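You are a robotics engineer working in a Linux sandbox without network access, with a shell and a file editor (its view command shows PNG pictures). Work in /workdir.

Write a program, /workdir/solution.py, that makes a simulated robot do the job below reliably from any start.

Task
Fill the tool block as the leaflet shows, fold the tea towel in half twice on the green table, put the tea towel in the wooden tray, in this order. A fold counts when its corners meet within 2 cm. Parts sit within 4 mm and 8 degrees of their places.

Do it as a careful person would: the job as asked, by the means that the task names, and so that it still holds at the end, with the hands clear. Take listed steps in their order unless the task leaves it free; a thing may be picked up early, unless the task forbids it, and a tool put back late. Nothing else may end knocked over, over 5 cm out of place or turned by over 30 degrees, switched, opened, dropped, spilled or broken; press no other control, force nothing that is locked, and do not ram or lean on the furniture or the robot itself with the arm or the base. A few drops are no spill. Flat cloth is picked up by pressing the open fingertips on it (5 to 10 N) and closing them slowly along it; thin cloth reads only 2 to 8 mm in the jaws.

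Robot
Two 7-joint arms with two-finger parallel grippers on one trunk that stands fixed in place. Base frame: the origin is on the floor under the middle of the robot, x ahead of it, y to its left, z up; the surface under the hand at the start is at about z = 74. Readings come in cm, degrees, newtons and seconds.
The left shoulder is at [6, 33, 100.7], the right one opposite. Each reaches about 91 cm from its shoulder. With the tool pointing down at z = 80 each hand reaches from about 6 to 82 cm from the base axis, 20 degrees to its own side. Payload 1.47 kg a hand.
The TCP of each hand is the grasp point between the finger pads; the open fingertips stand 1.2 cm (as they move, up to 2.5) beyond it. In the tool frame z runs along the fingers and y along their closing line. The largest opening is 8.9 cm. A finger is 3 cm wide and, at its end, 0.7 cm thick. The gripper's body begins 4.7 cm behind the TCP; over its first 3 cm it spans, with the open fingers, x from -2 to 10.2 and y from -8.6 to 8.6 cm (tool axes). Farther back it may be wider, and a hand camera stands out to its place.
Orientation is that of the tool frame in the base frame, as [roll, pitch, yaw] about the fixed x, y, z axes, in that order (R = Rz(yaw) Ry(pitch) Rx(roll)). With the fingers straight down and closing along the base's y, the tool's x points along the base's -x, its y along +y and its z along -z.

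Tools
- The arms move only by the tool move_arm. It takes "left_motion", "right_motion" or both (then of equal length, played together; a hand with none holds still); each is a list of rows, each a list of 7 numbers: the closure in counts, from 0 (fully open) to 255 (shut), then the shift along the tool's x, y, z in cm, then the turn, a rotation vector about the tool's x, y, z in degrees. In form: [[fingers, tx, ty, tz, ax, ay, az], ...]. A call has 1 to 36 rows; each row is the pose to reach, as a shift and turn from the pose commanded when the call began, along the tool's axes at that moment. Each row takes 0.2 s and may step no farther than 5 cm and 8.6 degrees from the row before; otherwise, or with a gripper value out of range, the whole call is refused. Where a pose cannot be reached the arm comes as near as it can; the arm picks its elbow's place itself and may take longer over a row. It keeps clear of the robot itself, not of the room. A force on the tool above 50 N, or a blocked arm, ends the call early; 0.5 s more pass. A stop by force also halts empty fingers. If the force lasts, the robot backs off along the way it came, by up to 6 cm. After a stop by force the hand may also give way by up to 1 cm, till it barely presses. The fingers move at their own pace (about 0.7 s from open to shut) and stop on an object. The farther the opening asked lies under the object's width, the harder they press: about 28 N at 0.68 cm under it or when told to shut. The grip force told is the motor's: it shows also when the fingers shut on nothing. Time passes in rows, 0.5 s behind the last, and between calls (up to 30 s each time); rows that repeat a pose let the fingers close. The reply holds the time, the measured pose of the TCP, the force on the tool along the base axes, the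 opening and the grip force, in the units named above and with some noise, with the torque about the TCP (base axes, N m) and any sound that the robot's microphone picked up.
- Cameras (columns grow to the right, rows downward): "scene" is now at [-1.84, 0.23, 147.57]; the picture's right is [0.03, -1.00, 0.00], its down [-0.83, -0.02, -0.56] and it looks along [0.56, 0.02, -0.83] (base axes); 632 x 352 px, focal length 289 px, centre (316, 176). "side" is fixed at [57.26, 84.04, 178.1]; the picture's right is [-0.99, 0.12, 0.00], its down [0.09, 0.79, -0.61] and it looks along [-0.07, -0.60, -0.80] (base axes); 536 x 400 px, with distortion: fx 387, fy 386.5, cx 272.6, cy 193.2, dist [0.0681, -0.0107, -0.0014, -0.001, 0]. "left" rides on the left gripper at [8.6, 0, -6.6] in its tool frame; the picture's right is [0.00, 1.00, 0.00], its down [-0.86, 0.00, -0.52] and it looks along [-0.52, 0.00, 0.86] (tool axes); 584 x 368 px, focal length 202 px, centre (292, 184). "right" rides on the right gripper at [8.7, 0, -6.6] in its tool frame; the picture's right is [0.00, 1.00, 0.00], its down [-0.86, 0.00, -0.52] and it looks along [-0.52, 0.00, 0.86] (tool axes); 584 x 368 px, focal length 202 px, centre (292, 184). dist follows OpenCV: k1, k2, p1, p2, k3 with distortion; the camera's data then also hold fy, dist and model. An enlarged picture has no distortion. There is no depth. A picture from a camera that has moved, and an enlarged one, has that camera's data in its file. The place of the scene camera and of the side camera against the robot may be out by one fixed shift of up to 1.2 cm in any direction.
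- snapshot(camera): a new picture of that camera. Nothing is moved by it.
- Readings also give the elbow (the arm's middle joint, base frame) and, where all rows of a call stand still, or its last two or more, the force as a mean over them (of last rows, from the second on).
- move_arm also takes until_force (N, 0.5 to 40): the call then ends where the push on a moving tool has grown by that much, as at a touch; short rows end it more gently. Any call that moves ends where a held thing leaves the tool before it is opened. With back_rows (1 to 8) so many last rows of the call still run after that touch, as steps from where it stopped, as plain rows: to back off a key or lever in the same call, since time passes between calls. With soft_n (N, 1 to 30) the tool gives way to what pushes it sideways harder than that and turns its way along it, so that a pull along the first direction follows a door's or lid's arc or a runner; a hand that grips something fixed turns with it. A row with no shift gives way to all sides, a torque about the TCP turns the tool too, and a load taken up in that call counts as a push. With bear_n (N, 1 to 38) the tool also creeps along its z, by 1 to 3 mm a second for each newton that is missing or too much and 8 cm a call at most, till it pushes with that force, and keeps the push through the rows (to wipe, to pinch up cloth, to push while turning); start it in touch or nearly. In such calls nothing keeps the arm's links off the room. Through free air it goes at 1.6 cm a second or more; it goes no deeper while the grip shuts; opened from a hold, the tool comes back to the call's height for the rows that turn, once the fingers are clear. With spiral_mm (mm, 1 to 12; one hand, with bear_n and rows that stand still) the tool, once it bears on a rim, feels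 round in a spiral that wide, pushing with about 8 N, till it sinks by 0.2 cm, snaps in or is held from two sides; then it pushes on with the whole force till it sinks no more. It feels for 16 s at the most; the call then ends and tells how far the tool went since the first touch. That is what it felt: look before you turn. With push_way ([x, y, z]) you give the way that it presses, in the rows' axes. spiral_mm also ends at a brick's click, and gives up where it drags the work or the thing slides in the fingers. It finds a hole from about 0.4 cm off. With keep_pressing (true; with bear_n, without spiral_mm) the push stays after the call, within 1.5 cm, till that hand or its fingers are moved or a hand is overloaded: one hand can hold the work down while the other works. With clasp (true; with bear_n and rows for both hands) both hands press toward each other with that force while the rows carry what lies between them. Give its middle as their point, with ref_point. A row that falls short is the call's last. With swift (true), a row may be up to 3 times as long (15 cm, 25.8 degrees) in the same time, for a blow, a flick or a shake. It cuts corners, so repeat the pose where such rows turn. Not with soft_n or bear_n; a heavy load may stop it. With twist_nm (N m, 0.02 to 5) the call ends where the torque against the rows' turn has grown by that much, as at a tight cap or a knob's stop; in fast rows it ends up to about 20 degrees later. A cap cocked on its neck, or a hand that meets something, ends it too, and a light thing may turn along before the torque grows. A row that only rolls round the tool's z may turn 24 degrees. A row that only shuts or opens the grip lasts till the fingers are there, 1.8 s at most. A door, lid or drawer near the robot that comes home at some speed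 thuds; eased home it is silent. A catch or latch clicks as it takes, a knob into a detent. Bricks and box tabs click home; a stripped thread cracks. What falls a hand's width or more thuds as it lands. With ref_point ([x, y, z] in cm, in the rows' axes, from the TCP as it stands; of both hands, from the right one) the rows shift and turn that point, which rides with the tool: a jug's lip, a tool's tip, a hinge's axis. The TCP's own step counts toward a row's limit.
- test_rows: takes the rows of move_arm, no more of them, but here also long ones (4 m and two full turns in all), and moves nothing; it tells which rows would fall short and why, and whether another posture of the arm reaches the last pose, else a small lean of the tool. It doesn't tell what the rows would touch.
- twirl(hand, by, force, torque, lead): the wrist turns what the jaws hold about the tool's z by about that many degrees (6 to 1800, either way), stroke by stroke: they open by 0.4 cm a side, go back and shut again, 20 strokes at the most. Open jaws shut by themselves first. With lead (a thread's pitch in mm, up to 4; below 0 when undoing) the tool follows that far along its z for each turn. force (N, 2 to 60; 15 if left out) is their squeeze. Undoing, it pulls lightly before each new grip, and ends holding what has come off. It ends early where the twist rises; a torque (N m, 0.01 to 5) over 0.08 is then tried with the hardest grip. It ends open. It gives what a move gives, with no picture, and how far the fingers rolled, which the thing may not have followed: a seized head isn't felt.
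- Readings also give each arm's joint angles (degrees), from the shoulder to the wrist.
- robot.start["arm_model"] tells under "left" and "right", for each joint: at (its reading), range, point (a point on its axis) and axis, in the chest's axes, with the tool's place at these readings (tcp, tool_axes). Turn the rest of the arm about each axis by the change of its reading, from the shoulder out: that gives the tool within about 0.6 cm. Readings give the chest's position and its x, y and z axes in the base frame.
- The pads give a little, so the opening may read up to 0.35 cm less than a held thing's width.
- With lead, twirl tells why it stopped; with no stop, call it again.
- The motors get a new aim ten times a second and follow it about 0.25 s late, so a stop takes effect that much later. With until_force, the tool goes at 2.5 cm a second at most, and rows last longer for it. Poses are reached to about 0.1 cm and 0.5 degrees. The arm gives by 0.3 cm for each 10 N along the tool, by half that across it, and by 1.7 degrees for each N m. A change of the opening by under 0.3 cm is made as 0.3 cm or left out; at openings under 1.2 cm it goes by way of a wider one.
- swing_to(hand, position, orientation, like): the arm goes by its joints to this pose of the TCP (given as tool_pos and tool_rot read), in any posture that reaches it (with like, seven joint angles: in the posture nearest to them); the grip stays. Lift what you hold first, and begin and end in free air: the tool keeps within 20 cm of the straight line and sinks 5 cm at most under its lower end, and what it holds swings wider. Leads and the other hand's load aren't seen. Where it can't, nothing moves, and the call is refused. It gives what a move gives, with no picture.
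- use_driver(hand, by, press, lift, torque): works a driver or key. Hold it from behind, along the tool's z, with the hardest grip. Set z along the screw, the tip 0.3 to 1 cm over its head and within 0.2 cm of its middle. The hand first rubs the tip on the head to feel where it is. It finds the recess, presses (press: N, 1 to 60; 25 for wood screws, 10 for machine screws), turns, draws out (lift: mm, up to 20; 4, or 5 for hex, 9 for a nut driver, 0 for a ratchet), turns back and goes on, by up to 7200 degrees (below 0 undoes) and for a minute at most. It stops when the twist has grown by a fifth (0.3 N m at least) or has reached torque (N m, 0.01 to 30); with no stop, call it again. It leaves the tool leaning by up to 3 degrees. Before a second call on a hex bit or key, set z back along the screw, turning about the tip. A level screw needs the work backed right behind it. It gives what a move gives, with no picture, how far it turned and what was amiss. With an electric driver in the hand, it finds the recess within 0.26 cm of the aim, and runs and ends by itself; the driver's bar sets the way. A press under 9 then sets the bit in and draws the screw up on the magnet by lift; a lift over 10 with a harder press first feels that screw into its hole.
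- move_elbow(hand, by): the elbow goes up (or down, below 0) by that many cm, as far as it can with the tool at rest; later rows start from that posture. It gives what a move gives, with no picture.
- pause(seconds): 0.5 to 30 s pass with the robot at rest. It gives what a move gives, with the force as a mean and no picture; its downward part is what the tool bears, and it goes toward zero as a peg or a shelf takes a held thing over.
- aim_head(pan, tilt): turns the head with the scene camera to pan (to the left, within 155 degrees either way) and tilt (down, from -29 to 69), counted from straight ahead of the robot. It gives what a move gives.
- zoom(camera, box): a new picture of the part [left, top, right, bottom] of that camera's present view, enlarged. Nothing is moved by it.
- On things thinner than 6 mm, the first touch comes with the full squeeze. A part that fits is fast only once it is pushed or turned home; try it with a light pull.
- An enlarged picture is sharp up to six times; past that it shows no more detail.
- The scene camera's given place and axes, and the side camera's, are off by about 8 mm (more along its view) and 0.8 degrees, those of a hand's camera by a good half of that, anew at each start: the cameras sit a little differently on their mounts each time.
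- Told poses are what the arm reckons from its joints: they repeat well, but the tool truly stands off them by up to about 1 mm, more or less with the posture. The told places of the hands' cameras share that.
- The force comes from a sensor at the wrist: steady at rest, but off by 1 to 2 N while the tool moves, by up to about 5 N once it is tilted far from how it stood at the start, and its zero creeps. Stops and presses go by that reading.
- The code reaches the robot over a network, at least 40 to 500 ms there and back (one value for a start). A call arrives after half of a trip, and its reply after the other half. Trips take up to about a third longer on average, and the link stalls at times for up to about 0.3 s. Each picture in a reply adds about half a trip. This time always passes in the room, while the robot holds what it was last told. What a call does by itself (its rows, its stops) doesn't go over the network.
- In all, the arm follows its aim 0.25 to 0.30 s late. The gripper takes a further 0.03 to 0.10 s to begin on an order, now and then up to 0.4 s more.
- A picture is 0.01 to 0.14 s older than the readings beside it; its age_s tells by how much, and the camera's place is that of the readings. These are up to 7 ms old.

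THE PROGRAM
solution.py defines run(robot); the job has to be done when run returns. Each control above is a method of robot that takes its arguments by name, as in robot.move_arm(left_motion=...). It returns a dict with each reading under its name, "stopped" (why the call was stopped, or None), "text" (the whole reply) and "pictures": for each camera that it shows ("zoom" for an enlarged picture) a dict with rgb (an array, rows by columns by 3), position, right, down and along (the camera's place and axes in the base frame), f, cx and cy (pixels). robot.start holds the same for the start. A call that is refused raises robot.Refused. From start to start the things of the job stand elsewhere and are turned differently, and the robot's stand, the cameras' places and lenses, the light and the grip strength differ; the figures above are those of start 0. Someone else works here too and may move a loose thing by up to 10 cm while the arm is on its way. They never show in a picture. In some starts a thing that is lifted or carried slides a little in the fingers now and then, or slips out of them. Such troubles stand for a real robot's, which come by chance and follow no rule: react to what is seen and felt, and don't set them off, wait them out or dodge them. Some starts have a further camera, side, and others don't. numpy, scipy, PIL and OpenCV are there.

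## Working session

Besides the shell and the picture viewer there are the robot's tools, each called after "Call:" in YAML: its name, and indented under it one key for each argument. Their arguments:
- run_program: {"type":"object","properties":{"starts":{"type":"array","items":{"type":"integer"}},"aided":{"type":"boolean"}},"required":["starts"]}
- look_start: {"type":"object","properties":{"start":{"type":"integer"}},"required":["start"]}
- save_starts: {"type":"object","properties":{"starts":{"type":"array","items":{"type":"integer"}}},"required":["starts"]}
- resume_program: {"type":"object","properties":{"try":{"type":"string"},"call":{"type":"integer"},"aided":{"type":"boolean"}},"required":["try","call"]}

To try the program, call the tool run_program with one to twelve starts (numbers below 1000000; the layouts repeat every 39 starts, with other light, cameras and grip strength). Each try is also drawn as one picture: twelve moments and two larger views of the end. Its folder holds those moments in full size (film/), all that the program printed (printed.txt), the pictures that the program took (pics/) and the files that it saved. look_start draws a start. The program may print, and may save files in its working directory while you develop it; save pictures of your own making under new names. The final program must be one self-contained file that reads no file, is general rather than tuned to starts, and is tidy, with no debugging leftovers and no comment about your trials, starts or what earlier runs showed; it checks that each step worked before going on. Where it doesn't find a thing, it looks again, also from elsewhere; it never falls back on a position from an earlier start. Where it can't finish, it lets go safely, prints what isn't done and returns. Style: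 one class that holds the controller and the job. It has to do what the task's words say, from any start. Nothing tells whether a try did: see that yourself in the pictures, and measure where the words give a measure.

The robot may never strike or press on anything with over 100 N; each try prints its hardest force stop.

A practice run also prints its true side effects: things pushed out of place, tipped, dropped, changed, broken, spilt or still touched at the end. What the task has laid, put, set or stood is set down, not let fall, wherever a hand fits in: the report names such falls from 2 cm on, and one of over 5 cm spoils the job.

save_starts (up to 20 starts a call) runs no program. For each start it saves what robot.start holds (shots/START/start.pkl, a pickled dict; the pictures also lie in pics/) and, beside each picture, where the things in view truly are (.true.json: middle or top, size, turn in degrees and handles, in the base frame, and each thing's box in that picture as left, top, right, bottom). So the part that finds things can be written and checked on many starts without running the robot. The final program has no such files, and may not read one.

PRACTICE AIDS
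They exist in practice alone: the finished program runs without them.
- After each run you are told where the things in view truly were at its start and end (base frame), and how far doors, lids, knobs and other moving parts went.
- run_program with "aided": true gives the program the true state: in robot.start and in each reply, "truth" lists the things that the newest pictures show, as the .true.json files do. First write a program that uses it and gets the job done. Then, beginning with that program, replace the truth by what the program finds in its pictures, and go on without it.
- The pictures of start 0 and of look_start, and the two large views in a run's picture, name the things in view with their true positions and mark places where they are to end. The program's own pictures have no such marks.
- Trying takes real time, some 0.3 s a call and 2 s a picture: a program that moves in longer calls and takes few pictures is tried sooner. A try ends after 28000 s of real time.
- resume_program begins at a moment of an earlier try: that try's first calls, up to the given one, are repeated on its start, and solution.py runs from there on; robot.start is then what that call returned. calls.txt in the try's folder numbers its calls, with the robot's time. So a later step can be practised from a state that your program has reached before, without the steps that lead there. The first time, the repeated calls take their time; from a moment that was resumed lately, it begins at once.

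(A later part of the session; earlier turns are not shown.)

```bash
cd /workdir; cat src/a_head.py; sed -n 715,1150p src/e_job.py
```

```text
"""Fill the tool block, fold the tea towel twice and lay it in the wooden tray.

Lengths are in cm and angles in degrees (joint angles in radians). Places are in the base frame,
unless they are said to be in the hand's frame or in a thing's own. A hand pose is a pair
(position, rotation matrix); the pose of a thing that stands on the table is (x, y, yaw).
"""
from collections import Counter
from functools import lru_cache, partial
from itertools import compress, cycle, islice, product
from types import SimpleNamespace as Record

import cv2
import numpy as np
from scipy import ndimage
from scipy.optimize import least_squares
from scipy.spatial.transform import Rotation

X, Y, Z = np.eye(3)
DOWN = np.diag([-1.0, 1.0, -1.0])
HANDS = ("left", "right")
OTHER = {"left": "right", "right": "left"}
FULL_OPENING = 8.9
LIFT = 2.5
LINK_RADIUS = 7.0
STRETCHED = np.radians(36)
TABLE = 74.0
TABLE_SIZE = (78.0, 118.0)

# The leaflet: each part goes into the hole with the ring of its own colour. First the tools,
# handle down and flat heads in line with the row, then the vials, cap up.
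TOOLS = {"red": "spade", "blue": "rake", "yellow": "tamper", "purple": "brush", "pink": "dibber"}
VIALS = {"grey": "gravel vial", "orange": "sand vial", "black": "charcoal vial",
         "white": "chalk vial", "brown": "bark vial"}
NAMES = {**TOOLS, **VIALS}
FLAT_HEADS = ("red", "blue", "purple")
TOOL = Record(radius=0.75, outline=0.77, length=15.2, handle=8.4, hole_depth=3.2, ring=1.385, row=2.65,
              grip=5.8, gap=0.13, slide=3.5, hover=5.0, release=1.3)
VIAL = Record(radius=1.5, length=6.0, filling=1.33, cap_radius=1.37, cap=1.2, hole_depth=1.6, ring=2.09, row=-1.75,
              grip=3.4, gap=0.45, slide=1.9, hover=5.5, release=0.55)
KIND = {**dict.fromkeys(TOOLS, TOOL), **dict.fromkeys(VIALS, VIAL)}
BLOCK_SIZE = np.array([24.0, 9.2, 4.0])
HOLES = {colour: np.array([4.7 * (i % 5 - 2), kind.row, BLOCK_SIZE[2]])
         for i, (colour, kind) in enumerate(KIND.items())}
LEAFLET_SIZE = np.array([19.3, 42.0, 26.5])
TRAY_SIZE = np.array([26.0, 20.0, 2.8])
TRAY_FLOOR = 0.5
TOWEL_SIZE = np.array([40.3, 28.1])
FOLDED_SIZES = np.array([TOWEL_SIZE, (40.3, 14.4), (20.3, 14.6)])

# Cloth is pinched by an edge. The inner fingertip pins it, so far in (bite), while the outer one
# comes along the table and turns the edge up. For each number of folds: the press (N) that keeps
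# all layers from sliding, and how high the inner fingertip then stands on them.
PINCH = Record(bite=4.0, opening=5.5, inset=6.0, slack=1.0, release=4.2, press=(7, 7, 12), step=(0.0, 0.21, 0.25))

# Strokes that lay the turned-up edge flat again, best first: their reach and the hand's tilt.
STROKES = ((7, 0), (7, 15), (7, 30), (6.3, 30), (5.5, 30), (4, 30))

# Places from which a hand looks over the table: x, y, height above the table and yaw.
VIEWPOINTS = (("left", 42, 32, 28, 10), ("right", 38, -28, 32, -5), ("left", 56, 8, 26, -5),
              ("right", 56, -18, 26, 0), ("left", 36, 4, 34, -10), ("left", 56, 46, 26, 25),
              ("right", 54, -36, 26, -30), ("right", 66, -8, 24, 5), ("left", 40, 20, 24, 90),
              ("right", 42, -8, 24, -90), ("left", 44, 40, 24, 170), ("right", 44, -20, 24, -170))

# Colours, with the table's green as the white balance: hue (None for greys) and its tolerance,
# range of saturation, range of log brightness against the table nearby.
COLOURS = {
    "green": (-131, 30, (0.13, 0.6), (-1.2, 0.6)),
    "red": (-5, 15, (0.44, 3.0), (-1.8, 0.7)),
    "blue": (126, 22, (0.28, 3.0), (-1.8, 0.8)),
    "yellow": (-79, 9, (0.50, 3.0), (-1.0, 0.9)),
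    "purple": (62, 19, (0.28, 3.0), (-1.8, 0.8)),
    "pink": (25, 15, (0.22, 0.9), (-0.9, 1.0)),
    "orange": (-61, 10, (0.50, 1.8), (-0.6, 0.8)),
    "brown": (-36, 18, (0.16, 0.9), (-1.4, 0.15)),
    "grey": (None, 0, (-1, 0.11), (-0.17, 0.47)),
    "white": (None, 0, (-1, 0.11), (0.47, 2.0)),
    "black": (None, 0, (-1, 0.16), (-4.0, -0.17)),
    "wood": (-55, 14, (0.24, 0.9), (-1.3, 0.7)),
    "paper": (None, 0, (-1, 0.15), (0.0, 2.0)),
    "stripe": (-6, 26, (0.08, 1.0), (-0.6, 1.0)),
}
NEUTRAL = np.array([0.19, 0.22], np.float32)

# Views from above share one grid over everything within reach: rows along x, columns along y.
CELL = 0.25
GRID = np.stack(np.meshgrid(np.arange(15, 115, CELL), np.arange(-85, 75, CELL), indexing="ij"), axis=-1)
                    raise RuntimeError("the block isn't in sight")
                if hand and self.load[hand]:
                    colour = self.load[hand].colour
                    self.deliver(hand)
                elif self.loose_parts():
                    plan = self.next_plan()
                    colour = plan.colour
                    self.pick(plan)
                elif self.block_is_full():
                    return
            except self.troubles as trouble:
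                print(f"Trying again: {trouble}.")
                self.failures[colour] += 1
                self.unfound = set()
                setbacks += 1
                if setbacks > 24:
                    break
        raise RuntimeError("the tool block isn't filled")

    # ------------------------------------------------------------------------------------ the towel

    def look_at_towel(self):
        """The corners of the towel, seen from above it; the tray is noted on the way."""
        self.park("left")
        self.set_opening("right", 0.0)
        for shift in ((0, 0, 0), (0, 0, 5), (-4, -10, 8), (6, 10, 8)):
            x, y = self.where("towel")[:2]
            spot = np.array([max(x - 4, 33), np.clip(y, -30, 10), TABLE + 27]) + shift
            self.travel("right", (spot, hand_axes(0)))
            pic = self.picture("right")
            self.note_tray(pic)

            def allowed(points):
                return self.open_table(points, 0, ("block", "leaflet")) & self.before_leaflet(pic, points)

            self.remember("towel", *find_towel(pic, allowed), moved=True)
            corners = towel_corners(pic, allowed, 0.3)
            if corners is not None:
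                return corners
        raise RuntimeError("the towel isn't in sight")

    def load_share(self, hand, edge, rest):
        """How the fingertips share the press: from -1 (all on the outer one) to 1 (all on the inner)."""
        force, torque = self.wrench(hand) - rest
        torque = 100 * torque - np.cross(self.pose(hand)[1][:, 2] * fingertip(PINCH.opening), force)
        return np.clip(torque @ np.cross(edge.inward, Z) / (max(force[2], 3) * PINCH.opening / 2), -1, 1)

    def wrench(self, hand):
        return np.array([self.reading[f"{hand}_ft_force"], self.reading[f"{hand}_ft_torque"]])

    def pinch(self, edges, onward, corners, folds):
        """Pinches all layers of the towel at an edge for each hand, in postures that can go onward."""
        steps, press = dict.fromkeys(edges, PINCH.step[folds]), PINCH.press[folds]
        for hand, edge in edges.items():
            down = pinch_pose(edge, PINCH.opening, steps[hand])
            self.opening[hand] = PINCH.opening
            self.travel(hand, shifted(down, 8 * Z), [down, *onward[hand]])
        if not towel_lies_at(self.picture("right"), corners, 1.1 + 0.4 * folds):
            raise RuntimeError("the towel isn't where it was seen")
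        rest, sunk = {hand: self.wrench(hand) for hand in edges}, {}
        for tries_left in (3, 2, 1, 0):
            down = {hand: pinch_pose(edge, PINCH.opening, steps[hand]) for hand, edge in edges.items()}
            self.glide({hand: [shifted(pose, 0.5 * Z)] for hand, pose in down.items()}, 2.0)
            self.send({hand: [self.pose(hand)] * 7 for hand in edges}, bear_n=press)
            sunk = {hand: self.pose(hand)[0] - pose[0] for hand, pose in down.items()}
            faults = {hand: self.load_share(hand, edge, rest[hand]) - 0.5 for hand, edge in edges.items()}
            if not tries_left or not folds or max(map(abs, faults.values())) < 0.4:
                break
            steps = {hand: steps[hand] + 0.13 * faults[hand] for hand in edges}
        if max(abs(shift[2]) for shift in sunk.values()) > 0.7:
            raise RuntimeError("the fingertips don't rest on the towel")
        openings = np.r_[np.linspace(PINCH.opening, 0, 15)[1:], 0, 0]
        self.opening.update(dict.fromkeys(edges, openings))
        if self.send({hand: [shifted(pinch_pose(edge, opening, steps[hand]), sunk[hand]) for opening in openings]
                      for hand, edge in edges.items()}, bear_n=press):
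            self.send({hand: [self.pose(hand)] * 3 for hand in edges})
        if min(map(self.width, edges)) < 0.1:
            raise RuntimeError("the fingers took no cloth")

    def draw(self, ways, step=1.5):
        """Moves the pinched towel, which has to stay in the fingers."""
        stopped = self.glide(ways, step)
        if stopped or min(map(self.width, ways)) < 0.1:
            raise RuntimeError(f"the towel didn't come along ({stopped or 'the fingers are empty'})")

    def release_cloth(self, hands, inward=None, drop=0.0, strokes=STROKES):
        """Opens the fingers slowly, strokes the turned-up edge flat along inward, and lifts the hands."""
        self.opening.update(dict.fromkeys(hands, np.linspace(1.5, PINCH.release, 5)))
        self.send({hand: [self.pose(hand)] * 5 for hand in hands})
        if inward is not None:
            bodies = self.obstacles("right", ["other arm"])[1:]
            for reach, tilt in strokes:
                ways = {hand: stroke_way(self.pose(hand), inward, reach, drop, tilt) for hand in hands}
                if all(hand_clearance(way, PINCH.release, bodies) > -0.3 for way in ways.values()):
                    break
            self.glide(ways, 0.7)
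        self.glide({hand: [shifted(self.pose(hand), max(TABLE + 12 - self.pose(hand)[0][2], 1) * Z)] for hand in hands}, 3.0)

    def pull_for(self, corners):
        """How far the open towel is drawn away from the robot and the table's edge before it is folded."""
        near = corners[:, 0].min()
        return max(2.0, 30 - near, self.where("near edge") + 3.5 - near)

    def lack_of_room(self, corners, folds):
        """By how much the tray is too near to the towel's right edge, where the fingers will need room."""
        near_right, far_right, _, near_left = corners
        leftward, pull = unit(near_left - near_right), 0 if folds else self.pull_for(corners)
        rim = outline_of(tray_corners(self.where("tray")), 0) - near_right
        along, gap = rim @ np.cross(leftward, Z), rim @ -leftward
        needed = np.where(abs(along - pull - PINCH.inset) < 2.6, 3.3, 0.3)
        return np.max(needed - gap, where=(along > 0) & (along < norm(far_right - near_right) + pull), initial=0)

    def draw_aside(self, corners, folds):
        """The right hand draws the towel away from the tray by the middle of its left edge."""
        near_right, _, far_left, near_left = corners
        inward = unit(near_right - near_left)
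        edge = cloth_edge(-1, (near_left + far_left) / 2, inward)
        end = tip_pose(edge.spot - inward * (self.lack_of_room(corners, folds) + 2) + 1.2 * Z, edge.axes)
        self.pinch({"right": edge}, {"right": [end, shifted(end, -7 * inward)]}, corners, folds)
        self.draw({"right": [end]}, 1.0)
        self.release_cloth(["right"], -inward, 0.3)

    def fold_lengthwise(self, corners):
        """Both hands draw the towel a little off the table's edge and lay its far edge on the near one."""
        near_right, far_right, far_left, near_left = corners
        leftward = unit(far_left + near_left - far_right - near_right)
        inward, half = np.cross(Z, leftward), TOWEL_SIZE / 2
        middle = (far_left + far_right) / 2 + inward * half[1]
        edges, ways, pull = {}, {}, self.pull_for(corners)
        for hand in ("right", "left"):
            side = self.arms[hand].side
            line = middle + side * leftward * (half[0] - PINCH.inset)
            edge = edges[hand] = cloth_edge(side, line - inward * half[1], inward)
            start = edge.spot - inward * (pull + 0.5)
            end = line + inward * (half[1] - PINCH.bite - pull + PINCH.slack) - 0.5 * leftward
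            ways[hand] = [tip_pose(start + 0.8 * Z, edge.axes), *fold_way(start, end, 10, 1.2, edge.axes)]
        self.pinch(edges, {hand: [*way, shifted(way[-1], 7 * inward)] for hand, way in ways.items()}, corners, 0)
        self.draw({hand: way[:1] for hand, way in ways.items()}, 1.0)
        self.draw({hand: way[1:] for hand, way in ways.items()})
        self.release_cloth(HANDS, inward, 0.3)
        self.remember("towel", np.r_[(middle + inward * (half[1] / 2 - pull))[:2], heading(leftward)], 1, True)

    def fold_across(self, corners):
        """The right hand lays the left end of the once folded towel on its right end."""
        near_right, far_right, far_left, near_left = corners
        inward = unit(near_right - near_left)
        away = np.cross(Z, inward)
        edge = cloth_edge(-1, near_left + PINCH.inset * away, inward)
        end = near_right + PINCH.inset * away - (PINCH.bite - 0.3) * inward
        way = fold_way(edge.spot - 0.5 * inward, end, 15, 2.0, edge.axes)
        stroked = stroke_way(way[-1], inward, 7, 0.5, 0)[-1]
        self.pinch({"right": edge}, {"right": [*way, stroked, shifted(stroked, 8 * Z)]}, corners, 1)
        self.draw({"right": way})
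        self.release_cloth(["right"], inward, 0.5)
        self.remember("towel", np.r_[(corners.mean(axis=0) + 10 * inward)[:2], heading(inward)], 1, True)

    def tray_plans(self, corners):
        """The edges by which the folded towel can be taken, each with the direction in which it is then laid."""
        near_right, far_right, far_left, near_left = corners
        inward, tray = unit(near_left + far_left - near_right - far_right), self.where("tray")
        point, outward = near_right + PINCH.inset * np.cross(inward, Z), turn(Z, wrap(tray[2], 180)) @ X
        length, bodies = 2 * (corners.mean(axis=0) - point) @ inward, self.obstacles("right", ["tray", "other arm"])[1:]
        for side, onward in ((1, -outward), (-1, outward), (1, outward), (-1, -outward)):
            edge = cloth_edge(side, point, inward)
            way = tray_way(edge, length, tray, onward)
            way += [stroke_way(way[-1], onward, 5.5, 0.5, 30)[-1]]
            if (min(norm((pose[0] - self.arms["right"].points[0])[:2]) for pose in way) > 23
                    and hand_clearance(way, PINCH.release, bodies) > 1
                    and self.can_follow("right", [pinch_pose(edge, PINCH.opening, 0), *way], ["tray"])):
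                yield Record(edge=edge, length=length, onward=onward, way=way)

    def lay_in_tray(self, corners):
        """The right hand lifts the folded towel by its open end, which keeps the corners together, and lays it in."""
        plan = next(self.tray_plans(corners), None)
        if plan is None:
            raise RuntimeError("the right hand has no way from the towel to the tray")
        self.pinch({"right": plan.edge}, {"right": plan.way}, corners, 2)
        self.draw({"right": plan.way[:4]})
        self.note_tray(self.picture("right"))
        onward = turn(Z, wrap(self.where("tray")[2] - heading(plan.onward), 180)) @ plan.onward
        self.draw({"right": tray_way(plan.edge, plan.length, self.where("tray"), onward)[3:]})
        self.release_cloth(["right"], onward, 0.5, [(5.5, 30)])
        self.remember("towel", self.where("tray"), 1, True)

    def put_towel_away(self):
        """Folds the towel twice and lays it in the tray, choosing each step by how the towel lies."""
        setbacks = 0
        for _ in range(12):
            try:
                corners = self.look_at_towel()
                if within_footprint(self.where("tray"), TRAY_SIZE, corners, 0.5).all():
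                    return
                folds = folds_of(corners, 2.2 + 0.5 * setbacks)
                if folds is None:
                    raise RuntimeError("the towel lies askew")
                if self.lack_of_room(corners, folds) > 0.5 * setbacks:
                    self.draw_aside(corners, folds)
                else:
                    (self.fold_lengthwise, self.fold_across, self.lay_in_tray)[folds](corners)
            except self.troubles as trouble:
                print(f"Trying again: {trouble}.")
                setbacks += 1
                low = [hand for hand in HANDS if self.pose(hand)[0][2] < TABLE + 20]
                if low:
                    self.release_cloth(low)
        raise RuntimeError("the tea towel isn't folded and in the tray")

    # ------------------------------------------------------------------------------- the whole job

    def look_round(self):
        scene = self.robot.start["pictures"]["scene"]
        self.note_edges(develop(scene, np.array(scene["position"]), np.zeros(6)), 6)
        for hand in HANDS:
            self.calibrate(hand)
        pictures = {hand: self.picture(hand, self.robot.start["pictures"][hand]) for hand in HANDS}
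        for hand, pic in pictures.items():
            self.note_furniture(pic, hand)
        for pic in pictures.values():
            self.note_parts(pic)
        self.survey(4)

    def put_loads_down(self):
        """Sets down what the hands still hold, on a free spot if there is a way to one."""
        for hand in HANDS:
            try:
                if self.load[hand]:
                    self.load[hand].aside = True
                    self.deliver(hand)
            except self.troubles as trouble:
                print(f"Setting it down where it is: {trouble}.")
                if self.load[hand]:
                    self.set_down(hand, self.pose(hand)[0][2] - TABLE)

    def run(self):
        steps = [("looking over the table", self.look_round), ("filling the tool block", self.fill_block),
                 ("folding the tea towel and laying it in the tray", self.put_towel_away)]
        try:
            while steps:
                steps[0][1]()
                steps.pop(0)
            print("The job is done.")
        except self.troubles as trouble:
            print(f"Giving up: {trouble}. Not done: {'; '.join(name for name, _ in steps)}.")
            try:
                self.put_loads_down()
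                for hand in HANDS:
                    self.park(hand)
            except self.troubles as last:
                print(f"The hands stay where they are: {last}.")
```

```bash
cd /workdir; cat src/d_arm.py; sed -n 1,240p src/e_job.py
```

```text
# ------------------------------------------------------------------------------ arms and grasps

def arm_chain(start, hand):
    model, chest = start["arm_model"][hand], np.array(start["chest position"])
    axes = unit(model["axis"])
    cross = np.array([np.cross(np.eye(3), axis) for axis in axes])
    return Record(rest=np.radians(model["at"]), limits=np.radians(model["range"]), axes=axes, cross=cross,
                  cross2=cross @ cross, points=model["point"] + chest, tcp=model["tcp"] + chest,
                  tool=np.transpose(model["tool_axes"]), side=1 if hand == "left" else -1)


def forward(arm, joints):
    """For each row of joint angles: the TCP, the hand's axes, and each joint's place and axis."""
    change = (joints - arm.rest)[..., None, None]
    turns = np.eye(3) + np.sin(change) * arm.cross + (1 - np.cos(change)) * arm.cross2
    rotation, shift, points, axes = np.tile(np.eye(3), (len(joints), 1, 1)), 0, [], []
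    for k in range(7):
        points.append(rotation @ arm.points[k] + shift)
        axes.append(rotation @ arm.axes[k])
        rotation = rotation @ turns[:, k]
        shift = points[-1] - rotation @ arm.points[k]
    return rotation @ arm.tcp + shift, rotation @ arm.tool, np.stack(points, 1), np.stack(axes, 1)


def jacobian(tcp, points, axes):
    """How each joint moves the hand: shift (in units of 30 cm) and turn."""
    return np.concatenate([np.cross(axes, tcp[:, None] - points) / 30, axes], axis=2)


def inverse(arm, joints, pose, rounds):
    """Each row of joint angles brought to the pose by the least change, and whether it got there."""
    free = np.ones_like(joints)
    for _ in range(rounds):
        tcp, rotation, points, axes = forward(arm, joints)
        spin = Rotation.from_matrix(pose[1] @ rotation.transpose(0, 2, 1)).as_rotvec()
        error = np.hstack([(pose[0] - tcp) / 30, spin])
        slopes = jacobian(tcp, points, axes) * free[..., None]
        step = slopes @ np.linalg.solve(slopes.transpose(0, 2, 1) @ slopes + 1e-4 * np.eye(6), error[..., None])
        wanted = joints + step[..., 0] * 0.4 / np.maximum(abs(step).max(axis=1), 0.4)
        joints = np.clip(wanted, *arm.limits.T)
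        free *= joints == wanted
    return joints, np.linalg.norm(error, axis=1) < 0.01


def ease(arm, path):
    """How well a joint path keeps off the joints' limits, stretched poses and a low elbow."""
    tcp, _, points, axes = forward(arm, path)
    room = np.degrees(np.minimum(path - arm.limits[:, 0], arm.limits[:, 1] - path).min())
    weakest = np.linalg.svd(jacobian(tcp, points, axes), compute_uv=False).min()
    return min(room, 25) / 2 + 150 * min(weakest, 0.3) + (points[:, 3, 2] - points[:, 0, 2]).min()


def follow(arm, joints, poses):
    """The joint paths along the poses, from those rows of joint angles that can follow them."""
    paths = joints[:, None]
    for pose in dense(poses, 3, 6)[1:]:
        joints, good = inverse(arm, paths[:, -1], pose, 5)
        good &= abs(joints - paths[:, -1]).max(axis=1) < 0.9
        good &= joints[:, 3] > np.minimum(STRETCHED, paths[:, -1, 3] - 0.01)
        paths = np.concatenate([paths, joints[:, None]], axis=1)[good]
        if not len(paths):
            break
    return paths


def postures(arm, poses):
    """Joint paths along the poses, elbow up, from many first postures."""
    way = -arm.side * np.radians(heading(poses[0][0] - arm.points[0]))
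    seeds = np.array([(way - swivel, -0.3, swivel, 1.8, wrist, 1.3, roll) for swivel, wrist, roll in
                      product(np.radians(np.arange(-90, 91, 30)), (-0.8, 0.8), (-2.2, 0, 2.2))])
    joints, good = inverse(arm, seeds, poses[0], 25)
    good &= joints[:, 3] > STRETCHED
    return follow(arm, joints[good], poses) if good.any() else []


def link_points(arm, joints):
    """Points along the arm from the shoulder to the wrist, for each row of joint angles."""
    _, rotation, points, axes = forward(arm, joints)
    forearm = points[:, 4] + axes[:, 4] * ((points[:, 3] - points[:, 4]) * axes[:, 4]).sum(axis=1, keepdims=True)
    wrist = [points[:, 6] - back * rotation[:, :, 2] for back in (9.7, 5.0)]
    corners = [points[:, 1], points[:, 2], points[:, 3], forearm, points[:, 4], *wrist]
    return np.concatenate([np.linspace(a, b, n + 1, axis=1)[:, 1:] for a, b, n in
                           zip(corners, corners[1:], (4, 1, 1, 6, 2, 1))], axis=1)


def dense(poses, step, degrees):
    return [poses[0]] + [pose for a, b in zip(poses, poses[1:]) for pose in between(a, b, step, degrees)]


def clearance(clouds, bodies, enough=3.0):
    """The least distance from the bodies of point clouds, an array of (clouds, points, 3)."""
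    middles = clouds.mean(axis=1)
    sizes = np.linalg.norm(clouds - middles[:, None], axis=2).max(axis=1)
    centres, extents = np.array([body.centre for body in bodies]), [body.extent for body in bodies]
    gaps = (np.linalg.norm(middles[:, None] - centres, axis=2) - sizes[:, None]).min(axis=0) - extents
    for body in compress(bodies, gaps < enough):
        near = distance_to(body, middles) - sizes < enough
        if near.any():
            enough = min(enough, distance_to(body, clouds[near]).min())
    return enough


def hand_clearance(poses, width, bodies, load=None):
    """How clear of the bodies the hand stays on its way through the poses, with a load if given."""
    pieces = hand_pieces(round(width, 1))
    groups = [np.vstack([pieces[k] for k in group]) for group in ((0, 1, 2, 6, 7, 8), (3, 4, 5, 9, 10, 11), (12, 13), (14, 15, 16))]
    if load is not None:
        groups.append(part_points(load.colour, load.foot, load.axis))
    positions, axes = map(np.array, zip(*dense(poses, 1.0, 4)))
    least = 3.0
    for points in groups:
        least = clearance(positions[:, None] + points @ axes.transpose(0, 2, 1), bodies, least)
    return least


def part_points(colour, foot, axis):
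    kind = KIND[colour]
    rim = arc_outline(foot, frame_along(axis), kind.radius, np.arange(0, 360, 45))[0]
    return np.vstack([rim + s * axis for s in np.linspace(0, kind.length, 12)])


def grip_width(colour, own_axis):
    """How wide a part is between the fingers, given its axis in the hand's frame."""
    return KIND[colour].length if abs(own_axis[1]) > 0.7 else 2 * KIND[colour].radius


def load_of(colour, pose, foot, axis):
    """A part as the hand at this pose holds it.

    Its foot and axis are in the hand's frame. At lean the hand holds it upright, which is of use
    only if it can_stand; with the axes level the hand holds it as it lay, pointing along x.
    """
    width = grip_width(colour, axis @ pose[1])
    endwise = width == KIND[colour].length
    own = unit(axis @ pose[1] * (Y if endwise else X + Z))
    lean = float(np.degrees(np.arctan2(-own[0], -own[2])))
    return Record(colour=colour, width=width, axis=own, foot=(foot - pose[0]) @ pose[1] * (X + Z) - own * Y * width / 2,
                  lean=lean, can_stand=not endwise and -25 < lean < 60, level=turn(Z, -heading(axis)) @ pose[1])


def pose_for(load, foot, axes):
    """The hand's pose that has the load's foot at this place."""
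    return foot - axes @ load.foot, axes


def grasp_pose(colour, foot, axis, yaw, lean):
    """The hand's pose that takes a part: a standing one by its upper half, a lying one from the table up."""
    kind, axes = KIND[colour], hand_axes(yaw, lean)
    width = grip_width(colour, axis @ axes)
    tip = foot + axis * (width / 2 if width == kind.length else kind.grip)
    if axis[2] < 0.7:
        tip[2] = TABLE + kind.gap + 1.6 * abs(np.sin(np.radians(lean)))
    return tip_pose(tip, axes, width)


def hover_pose(colour, grasp):
    """The pose above a grasp from which the part is looked at, high enough to show a vial's cap from above."""
    kind = KIND[colour]
    return shifted(grasp, (kind.hover + (kind is VIAL) * np.clip(8 * grasp[1][2, 2] + 7.5, 0, 2.5)) * Z)


def grasp_angles(colour, axis, outward):
    """The (yaw, lean) pairs that can take a part, likeliest first; outward is its heading from the shoulder."""
    if axis[2] > 0.7:
        pairs = product((0, -20, 20, -40, 40, -65, 65, -90, 90, -135, 135, 180), (0, 15, 30, 40, 48))
        return [(outward + aside, lean) for aside, lean in sorted(pairs, key=lambda p: abs(p[0]) + 1.5 * p[1])]
    pairs = [(0, -47), (0, -52), (0, -42), (0, -35), (0, 0), (0, -20), (180, 0)]
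    if KIND[colour] is VIAL:
        pairs += [(0, 25), (0, 45), (180, 25), (180, 45), *product((90, -90), (0, 25, 45))]
    return [(heading(axis) + aside, lean) for aside, lean in pairs]


def tip_pose(tip, axes, opening=0.0):
    """The hand's pose that has the middle between its fingertips at this place."""
    return tip - axes[:, 2] * fingertip(opening), axes


def pinch_pose(edge, opening, step):
    """The hand's pose at an edge of the cloth, with its inner fingertip so much higher than the outer."""
    gap = max(opening, 1.2)
    tilt = np.clip(np.arcsin(step / (gap + 0.7)), 0, 0.26)
    tip = edge.spot - edge.inward * gap / 2 + Z * (gap / 2 + 0.7) * np.sin(tilt)
    return tip_pose(tip, turn(np.cross(edge.inward, Z), np.degrees(tilt)) @ edge.axes, gap)


def cloth_edge(side, point, inward):
    """An edge for the arm of this side to pinch: the inner fingertip's spot, and the hand's axes."""
    return Record(spot=point + PINCH.bite * inward, inward=inward, axes=hand_axes(heading(inward) - 90 * side))


def fold_way(start, end, height, drop, axes):
    """The arch on which pinched cloth is laid over from start to end, both on the table."""
    arch = ((0.05, 3), (0.25, 0.75 * height), (0.5, height), (0.72, 0.8 * height), (0.92, drop + 2), (1, drop))
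    return [tip_pose(start + (end - start) * share + up * Z, axes) for share, up in arch]


def stroke_way(pose, inward, reach, drop, tilt):
    """The way on which the open fingers stroke a turned-up edge flat, the leading one raised by a tilt."""
    start = pose[0] + pose[1][:, 2] * fingertip(PINCH.release) - drop * Z
    raised, axes = start + Z * (PINCH.release / 2 + 0.7) * np.sin(np.radians(tilt)), turn(np.cross(inward, Z), tilt) @ pose[1]
    return [tip_pose(start + 0.5 * inward, pose[1], PINCH.release),
            *(tip_pose(raised + way * inward, axes, PINCH.release) for way in (2.5, reach))]


def tray_way(edge, length, tray, onward):
    """The way on which the folded towel is lifted by one end and laid in the tray, from its other end onward."""
    free, axes = length - PINCH.bite, turn(Z, wrap(heading(onward) - heading(-edge.inward))) @ edge.axes
    tail = place(tray, TRAY_FLOOR * Z) - onward * (length / 2 + 0.5)
    up = [tip_pose(edge.spot + free * (back * edge.inward + high * Z), edge.axes)
          for back, high in ((0.1, 0.3), (0.4, 0.7), (0.7, 1.3))]
    down = [tip_pose(tail + free * (on * onward + high * Z), turn(np.cross(Z, onward), tilt) @ axes) for on, high, tilt in
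            ((0, 1.3, 15), (0, 1.1, 15), (0.35, 0.85, 15), (0.7, 0.55, 10), (0.92, 0.28, 5), (1, 0.12, 0))]
    return up + down


def free_routes(start, goal, width, bodies, load=None):
    """Ways between two poses, low and short ones first.

    They keep the hand well clear of the bodies, except on its way straight up and straight down.
    """
    def room(*poses):
        return hand_clearance(poses, width, bodies, load)

    leaving, arriving = (min(0.3, room(pose) - 0.15) for pose in (start, goal))
    if norm(start[0] - goal[0]) < 2.5 and room(start, goal) > min(leaving, arriving):
        yield [goal]
    lowest, inward = min(start[0][2], goal[0][2]), unit((35 - start[0][0], -start[0][1], 0))
    choices = product((0, 2, 4, 6.5, 9, 12, 16, 20, 25), ((0, 0), (7, 0), (15, 0), (0, 6)))
    for rise, (back, away) in sorted(choices, key=lambda c: c[0] + 0.8 * c[1][0] + 3 * c[1][1]):
        first, last = (shifted(pose, max(lowest + rise - pose[0][2], 0) * Z) for pose in (start, goal))
        first = shifted(first, away * inward)
        middle = shifted(between(first, last, 1, 1, 2)[0], -back * X)
        if room(first, middle, last) > 1.2 and room(start, first) > leaving and room(last, goal) > arriving:
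            yield [first, middle, last, goal]


def split_route(route, distance):
    """A route from its first pose on, in two parts; the second begins so far from its end."""
    for k in range(1, len(route)):
        for pose in between(route[k - 1], route[k], 1, 180):
            if norm(pose[0] - route[-1][0]) < distance:
                return [*route[1:k], pose], route[k:]
    return route[1:], []


def viewpoints():
    """The round of viewpoints without end, each time a little different."""
    chance = np.random.default_rng(0)
    yield from VIEWPOINTS
    for hand, *view in cycle(VIEWPOINTS):
        yield hand, *(view + chance.uniform(-1, 1, 4) * (6, 8, 4, 30))


def perch(pose):
    """A place in free air near the robot, from which the arm can change its posture."""
    return np.clip(pose[0], (36, -36, TABLE + 30), (50, 42, TABLE + 30)), pose[1]


# -------------------------------------------------------------------------------------- the job

class Job:
    """The controller of both arms, what they have seen on the table, and the steps of the job.

    A step that finds that it didn't work raises RuntimeError; the job then looks and tries anew.
    """

    def __init__(self, robot):
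        self.robot, self.reading = robot, robot.start
        self.arms = {hand: arm_chain(robot.start, hand) for hand in HANDS}
        self.opening = {hand: self.width(hand) for hand in HANDS}
        self.lens = {hand: (robot.start["pictures"][hand]["position"] - self.pose(hand)[0]) @ self.pose(hand)[1]
                     for hand in HANDS}
        self.mount = {hand: np.zeros(6) for hand in HANDS}
        self.balance = dict.fromkeys(HANDS)
        self.load = dict.fromkeys(HANDS)
        self.seen = {}
        self.seated, self.offered = set(), set()  # parts in their holes, and those that have been over them
        self.failures = Counter()
        self.viewpoints, self.leads = viewpoints(), []  # where to look from; the leads come first
        self.unfound = set()
        self.hindered = set()
        self.troubles = (RuntimeError, robot.Refused, LookupError, ValueError, cv2.error)

    # ---------------------------------------------------------------------- readings and motion

    def pose(self, hand):
        axes = Rotation.from_euler("xyz", self.reading[f"{hand}_tool_rot"], degrees=True).as_matrix()
        return np.array(self.reading[f"{hand}_tool_pos"]), axes

    def joints(self, hand):
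        return np.radians([self.reading[f"{hand}_joint angles"]])

    def width(self, hand):
        return self.reading[f"{hand}_width"]

    def send(self, paths, **options):
        """One call of move_arm, with a row for each pose of the hands' paths."""
        motions = {}
        for hand, path in paths.items():
            position, axes = self.pose(hand)
            openings = np.broadcast_to(self.opening[hand], len(path))
            motions[f"{hand}_motion"] = [
                [round(255 * (1 - min(opening / FULL_OPENING, 1))), *((p - position) @ axes).tolist(),
                 *np.degrees(turn_between(axes, r) @ axes).tolist()] for (p, r), opening in zip(path, openings)]
            self.opening[hand] = float(openings[-1])
        self.reading = self.robot.move_arm(**motions, **options)
        self.check_loads()
        return self.reading["stopped"]

    def check_loads(self):
        """Notices by the opening when a load is gone, or has slid so far that it hangs by its cap or stem."""
        for hand, load in self.load.items():
            if load and self.width(hand) < 0.25:
                self.load[hand] = None
                self.lose(load.colour, self.pose(hand)[0])
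                raise RuntimeError(f"the {NAMES[load.colour]} slipped out of the fingers")
            if load and not load.hangs and self.width(hand) < load.gripped - 0.17:
                load.foot, load.hangs = load.foot - KIND[load.colour].slide * load.axis, True
                raise RuntimeError(f"the {NAMES[load.colour]} has slid far in the fingers")

    def move(self, hand, poses, step=4.0, **options):
        """Goes through the poses in straight lines; gives the reason if it was stopped."""
        path = [self.pose(hand)]
        for pose in poses:
            if norm(pose[0] - path[-1][0]) > 0.02 or norm(turn_between(path[-1][1], pose[1])) > 0.002:
                path += between(path[-1], pose, step, 6.5) + [pose]
        for first in range(1, len(path), 22):
            rows = path[first:first + 22]
            if self.send({hand: rows + rows[-1:]}, **options):
                return self.reading["stopped"]
        return None

    def glide(self, ways, step, **options):
        """Takes the hands through their poses together without a halt; gives the reason if it was stopped."""
        paths = {hand: [self.pose(hand)] for hand in ways}
        for poses in zip(*ways.values()):
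            count = max(len(between(paths[hand][-1], pose, step, 6.5)) for hand, pose in zip(ways, poses))
            for hand, pose in zip(ways, poses):
                paths[hand] += between(paths[hand][-1], pose, step, 6.5, count)
        for first in range(1, max(map(len, paths.values())), 35):
            rows = {hand: path[first:first + 35] for hand, path in paths.items()}
            if self.send({hand: path + path[-1:] for hand, path in rows.items()}, **options):
                return self.reading["stopped"]
        return None

    def go(self, hand, poses, step=4.0, **options):
        """A move that has to get there."""
        stopped = self.move(hand, poses, step, **options)
        position, axes = self.pose(hand)
        if stopped or norm(position - poses[-1][0]) > 0.7 or norm(turn_between(axes, poses[-1][1])) > 0.05:
            if not options:
                self.hindered.add(hand)
            raise RuntimeError(f"the {hand} hand didn't get through ({stopped or 'it fell short'})")

    def set_opening(self, hand, opening):
        if abs(opening - self.opening[hand]) > 0.01:
            self.opening[hand] = opening
            self.send({hand: [self.pose(hand)]})

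    def obstacles(self, hand, without=()):
        """What this hand has to keep clear of."""
        bodies = [solid((60, 0, TABLE - 20), np.eye(3), (200, 200, 20), -0.3)]
        if "near edge" in self.seen:
            bodies.append(solid((self.where("near edge") + TABLE_SIZE[0] + 20, 0, 120), np.eye(3), (20, 200, 80)))
        if "right edge" in self.seen:
            bodies.append(solid((60, self.where("right edge") - 20, 120), np.eye(3), (200, 20, 80), 1.0))
        for name, size, margin in (("block", BLOCK_SIZE, 0.0), ("tray", TRAY_SIZE, 1.0)):
            if name in self.seen and name not in without:
                pose = self.where(name)
                bodies.append(solid(place(pose, Z * size[2] / 2), turn(Z, pose[2]), size / 2, margin))
        if "leaflet" in self.seen:
            pose, (depth, width, height) = self.where("leaflet"), LEAFLET_SIZE
            for side in (-1, 1):
                axes = turn(Z, pose[2]) @ turn(Y, -side * np.degrees(np.arctan2(depth / 2, height)))
                half = (0.1, width / 2 + 0.7, np.hypot(depth / 2, height) / 2)
                bodies.append(solid(place(pose, (side * depth / 4, 0, height / 2)), axes, half, 0.7))
        for colour in KIND.keys() - set(without):
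            if colour in self.seated:
                bodies += part_solids(colour, self.seat(colour), turn(Z, self.where("block")[2]))
            elif colour in self.seen:
                foot, axis = self.where(colour)
                bodies += part_solids(colour, foot, frame_along(axis), 0.1)
        if "other arm" in without:
            return bodies
        other = OTHER[hand]
        position, axes = self.pose(other)
        bodies.append(solid(position + axes @ (3, 0, -8), axes, (8, 8.6, 10.5), 2.0))
        links = link_points(self.arms[other], self.joints(other))[0]
        return bodies + [solid(point, np.eye(3), (0, 0, 0), LINK_RADIUS + 2) for point in links[2:]]

    def path_is_safe(self, hand, path, bodies):
        """Whether the arm's links stay clear along a joint path, or at least come little nearer."""
        links = link_points(self.arms[hand], path)
        needed = min(LINK_RADIUS, clearance(links[:1], bodies, LINK_RADIUS) - 0.3)
        return clearance(links, bodies, LINK_RADIUS) >= needed

    def good_postures(self, hand, poses, bodies):
        """Joint angles at the first pose from which the arm can follow the others, best first."""
        arm = self.arms[hand]

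        def merit(path):
            return ease(arm, path) - 2 * abs(path[0] - self.joints(hand)).max()

        for path in sorted(postures(arm, poses), key=merit, reverse=True):
            if clearance(link_points(arm, path), bodies, LINK_RADIUS + 1) > LINK_RADIUS + 0.7:
                yield path[0]

    def can_follow(self, hand, poses, without=()):
        bodies = self.obstacles(hand, [*without, "other arm"])
        return next(self.good_postures(hand, poses, bodies), None) is not None

    def route_to(self, hand, goal, then, bodies):
        """A clear route to the goal that lets the arm go on through then, and the ease of it all."""
        start = self.pose(hand)
        for route in islice(free_routes(start, goal, self.width(hand), bodies, self.load[hand]), 6):
            for path in follow(self.arms[hand], self.joints(hand), [start, *route]):
                for onward in follow(self.arms[hand], path[-1:], [goal, *then]):
                    if self.path_is_safe(hand, np.vstack([path, onward]), bodies):
                        return route, ease(self.arms[hand], onward)
        return None, -np.inf

    def travel(self, hand, goal, then=(), watch=None):
        """Takes the hand to the goal through free air, in a posture that can go on through then.

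        watch is called while the hand is still well short of the goal.
        """
        bodies = self.obstacles(hand)
        route, merit = self.route_to(hand, goal, then, bodies)
        if route and merit < 45 and not self.load[hand]:
            best = max((ease(self.arms[hand], path) for path in postures(self.arms[hand], [goal, *then])), default=0)
            wanting = merit < best - 15
        else:
            wanting = route is None
        if wanting or hand in self.hindered:
            self.hindered.discard(hand)
            self.change_posture(hand, goal, then, bodies)
            route = self.route_to(hand, goal, then, bodies)[0]
        if route is None:
            self.back_off(hand)
            raise RuntimeError(f"the {hand} hand has no clear way")
        step = 3.0 if self.load[hand] else 4.5
        if watch:
            first, route = split_route([self.pose(hand), *route], 15)
            self.go(hand, first, step)
            watch()
        self.go(hand, route, step)

    def back_off(self, hand):
        """Draws a hand that is down among the things gently back along its fingers."""
        position, axes = self.pose(hand)
        if position[2] < TABLE + 20:
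            self.move(hand, [(position - 4 * axes[:, 2] + Z, axes)], 0.5, until_force=6)

    def change_posture(self, hand, goal, then, bodies):
        """Brings the arm, high above the table, into a posture that suits the goal, if need be by way of a plain one."""
        start = self.pose(hand)
        for spot in (perch(start), shifted(start, max(TABLE + 24 - start[0][2], 0) * Z)):
            route = self.route_to(hand, spot, (), bodies)[0]
            if route:
                self.go(hand, route, 4.5)
                if not self.swing_for(hand, goal, then, bodies):
                    self.swing_for(hand, (np.array([46, 20 * self.arms[hand].side, TABLE + 30]), DOWN), (), bodies)
                    self.swing_for(hand, goal, then, bodies)
                return

    def swing_for(self, hand, goal, then, bodies):
        """Swings the arm to a perch from which it can go to the goal and on; tells whether it found a safe way."""
        arm, width, load = self.arms[hand], self.width(hand), self.load[hand]
        for shift in ((0, 0, 0), (3, 12 * arm.side, 0), (9, 0, -5)):
            rest = shifted(perch(goal), shift)
            for route in islice(free_routes(rest, goal, width, bodies, load), 3):
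                for posture in self.good_postures(hand, [rest, *route, *then], bodies):
                    line = np.linspace(self.joints(hand)[0], posture, 25)
                    poses = list(zip(*forward(arm, line)[:2]))
                    if self.path_is_safe(hand, line, bodies) and hand_clearance(poses, width, bodies, load) > 2:
                        self.swing(hand, rest, posture)
                        return True
        return False

    def swing(self, hand, pose, posture):
        angles = Rotation.from_matrix(pose[1]).as_euler("xyz", degrees=True)
        self.reading = self.robot.swing_to(hand=hand, position=pose[0].tolist(), orientation=angles.tolist(),
                                           like=np.degrees(posture).tolist())
        if self.reading["stopped"]:
            raise RuntimeError(f"the {hand} arm was stopped in its swing ({self.reading['stopped']})")

    def park(self, hand):
        side = self.arms[hand].side
        spot = np.array([34.0, 48.0 if side > 0 else -36.0, TABLE + 30])
        if norm(self.pose(hand)[0] - spot) > 1:
            self.travel(hand, (spot, hand_axes(30 * side)))

    # ----------------------------------------------------------------------------------- looking

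    def eye(self, hand):
        position, axes = self.pose(hand)
```

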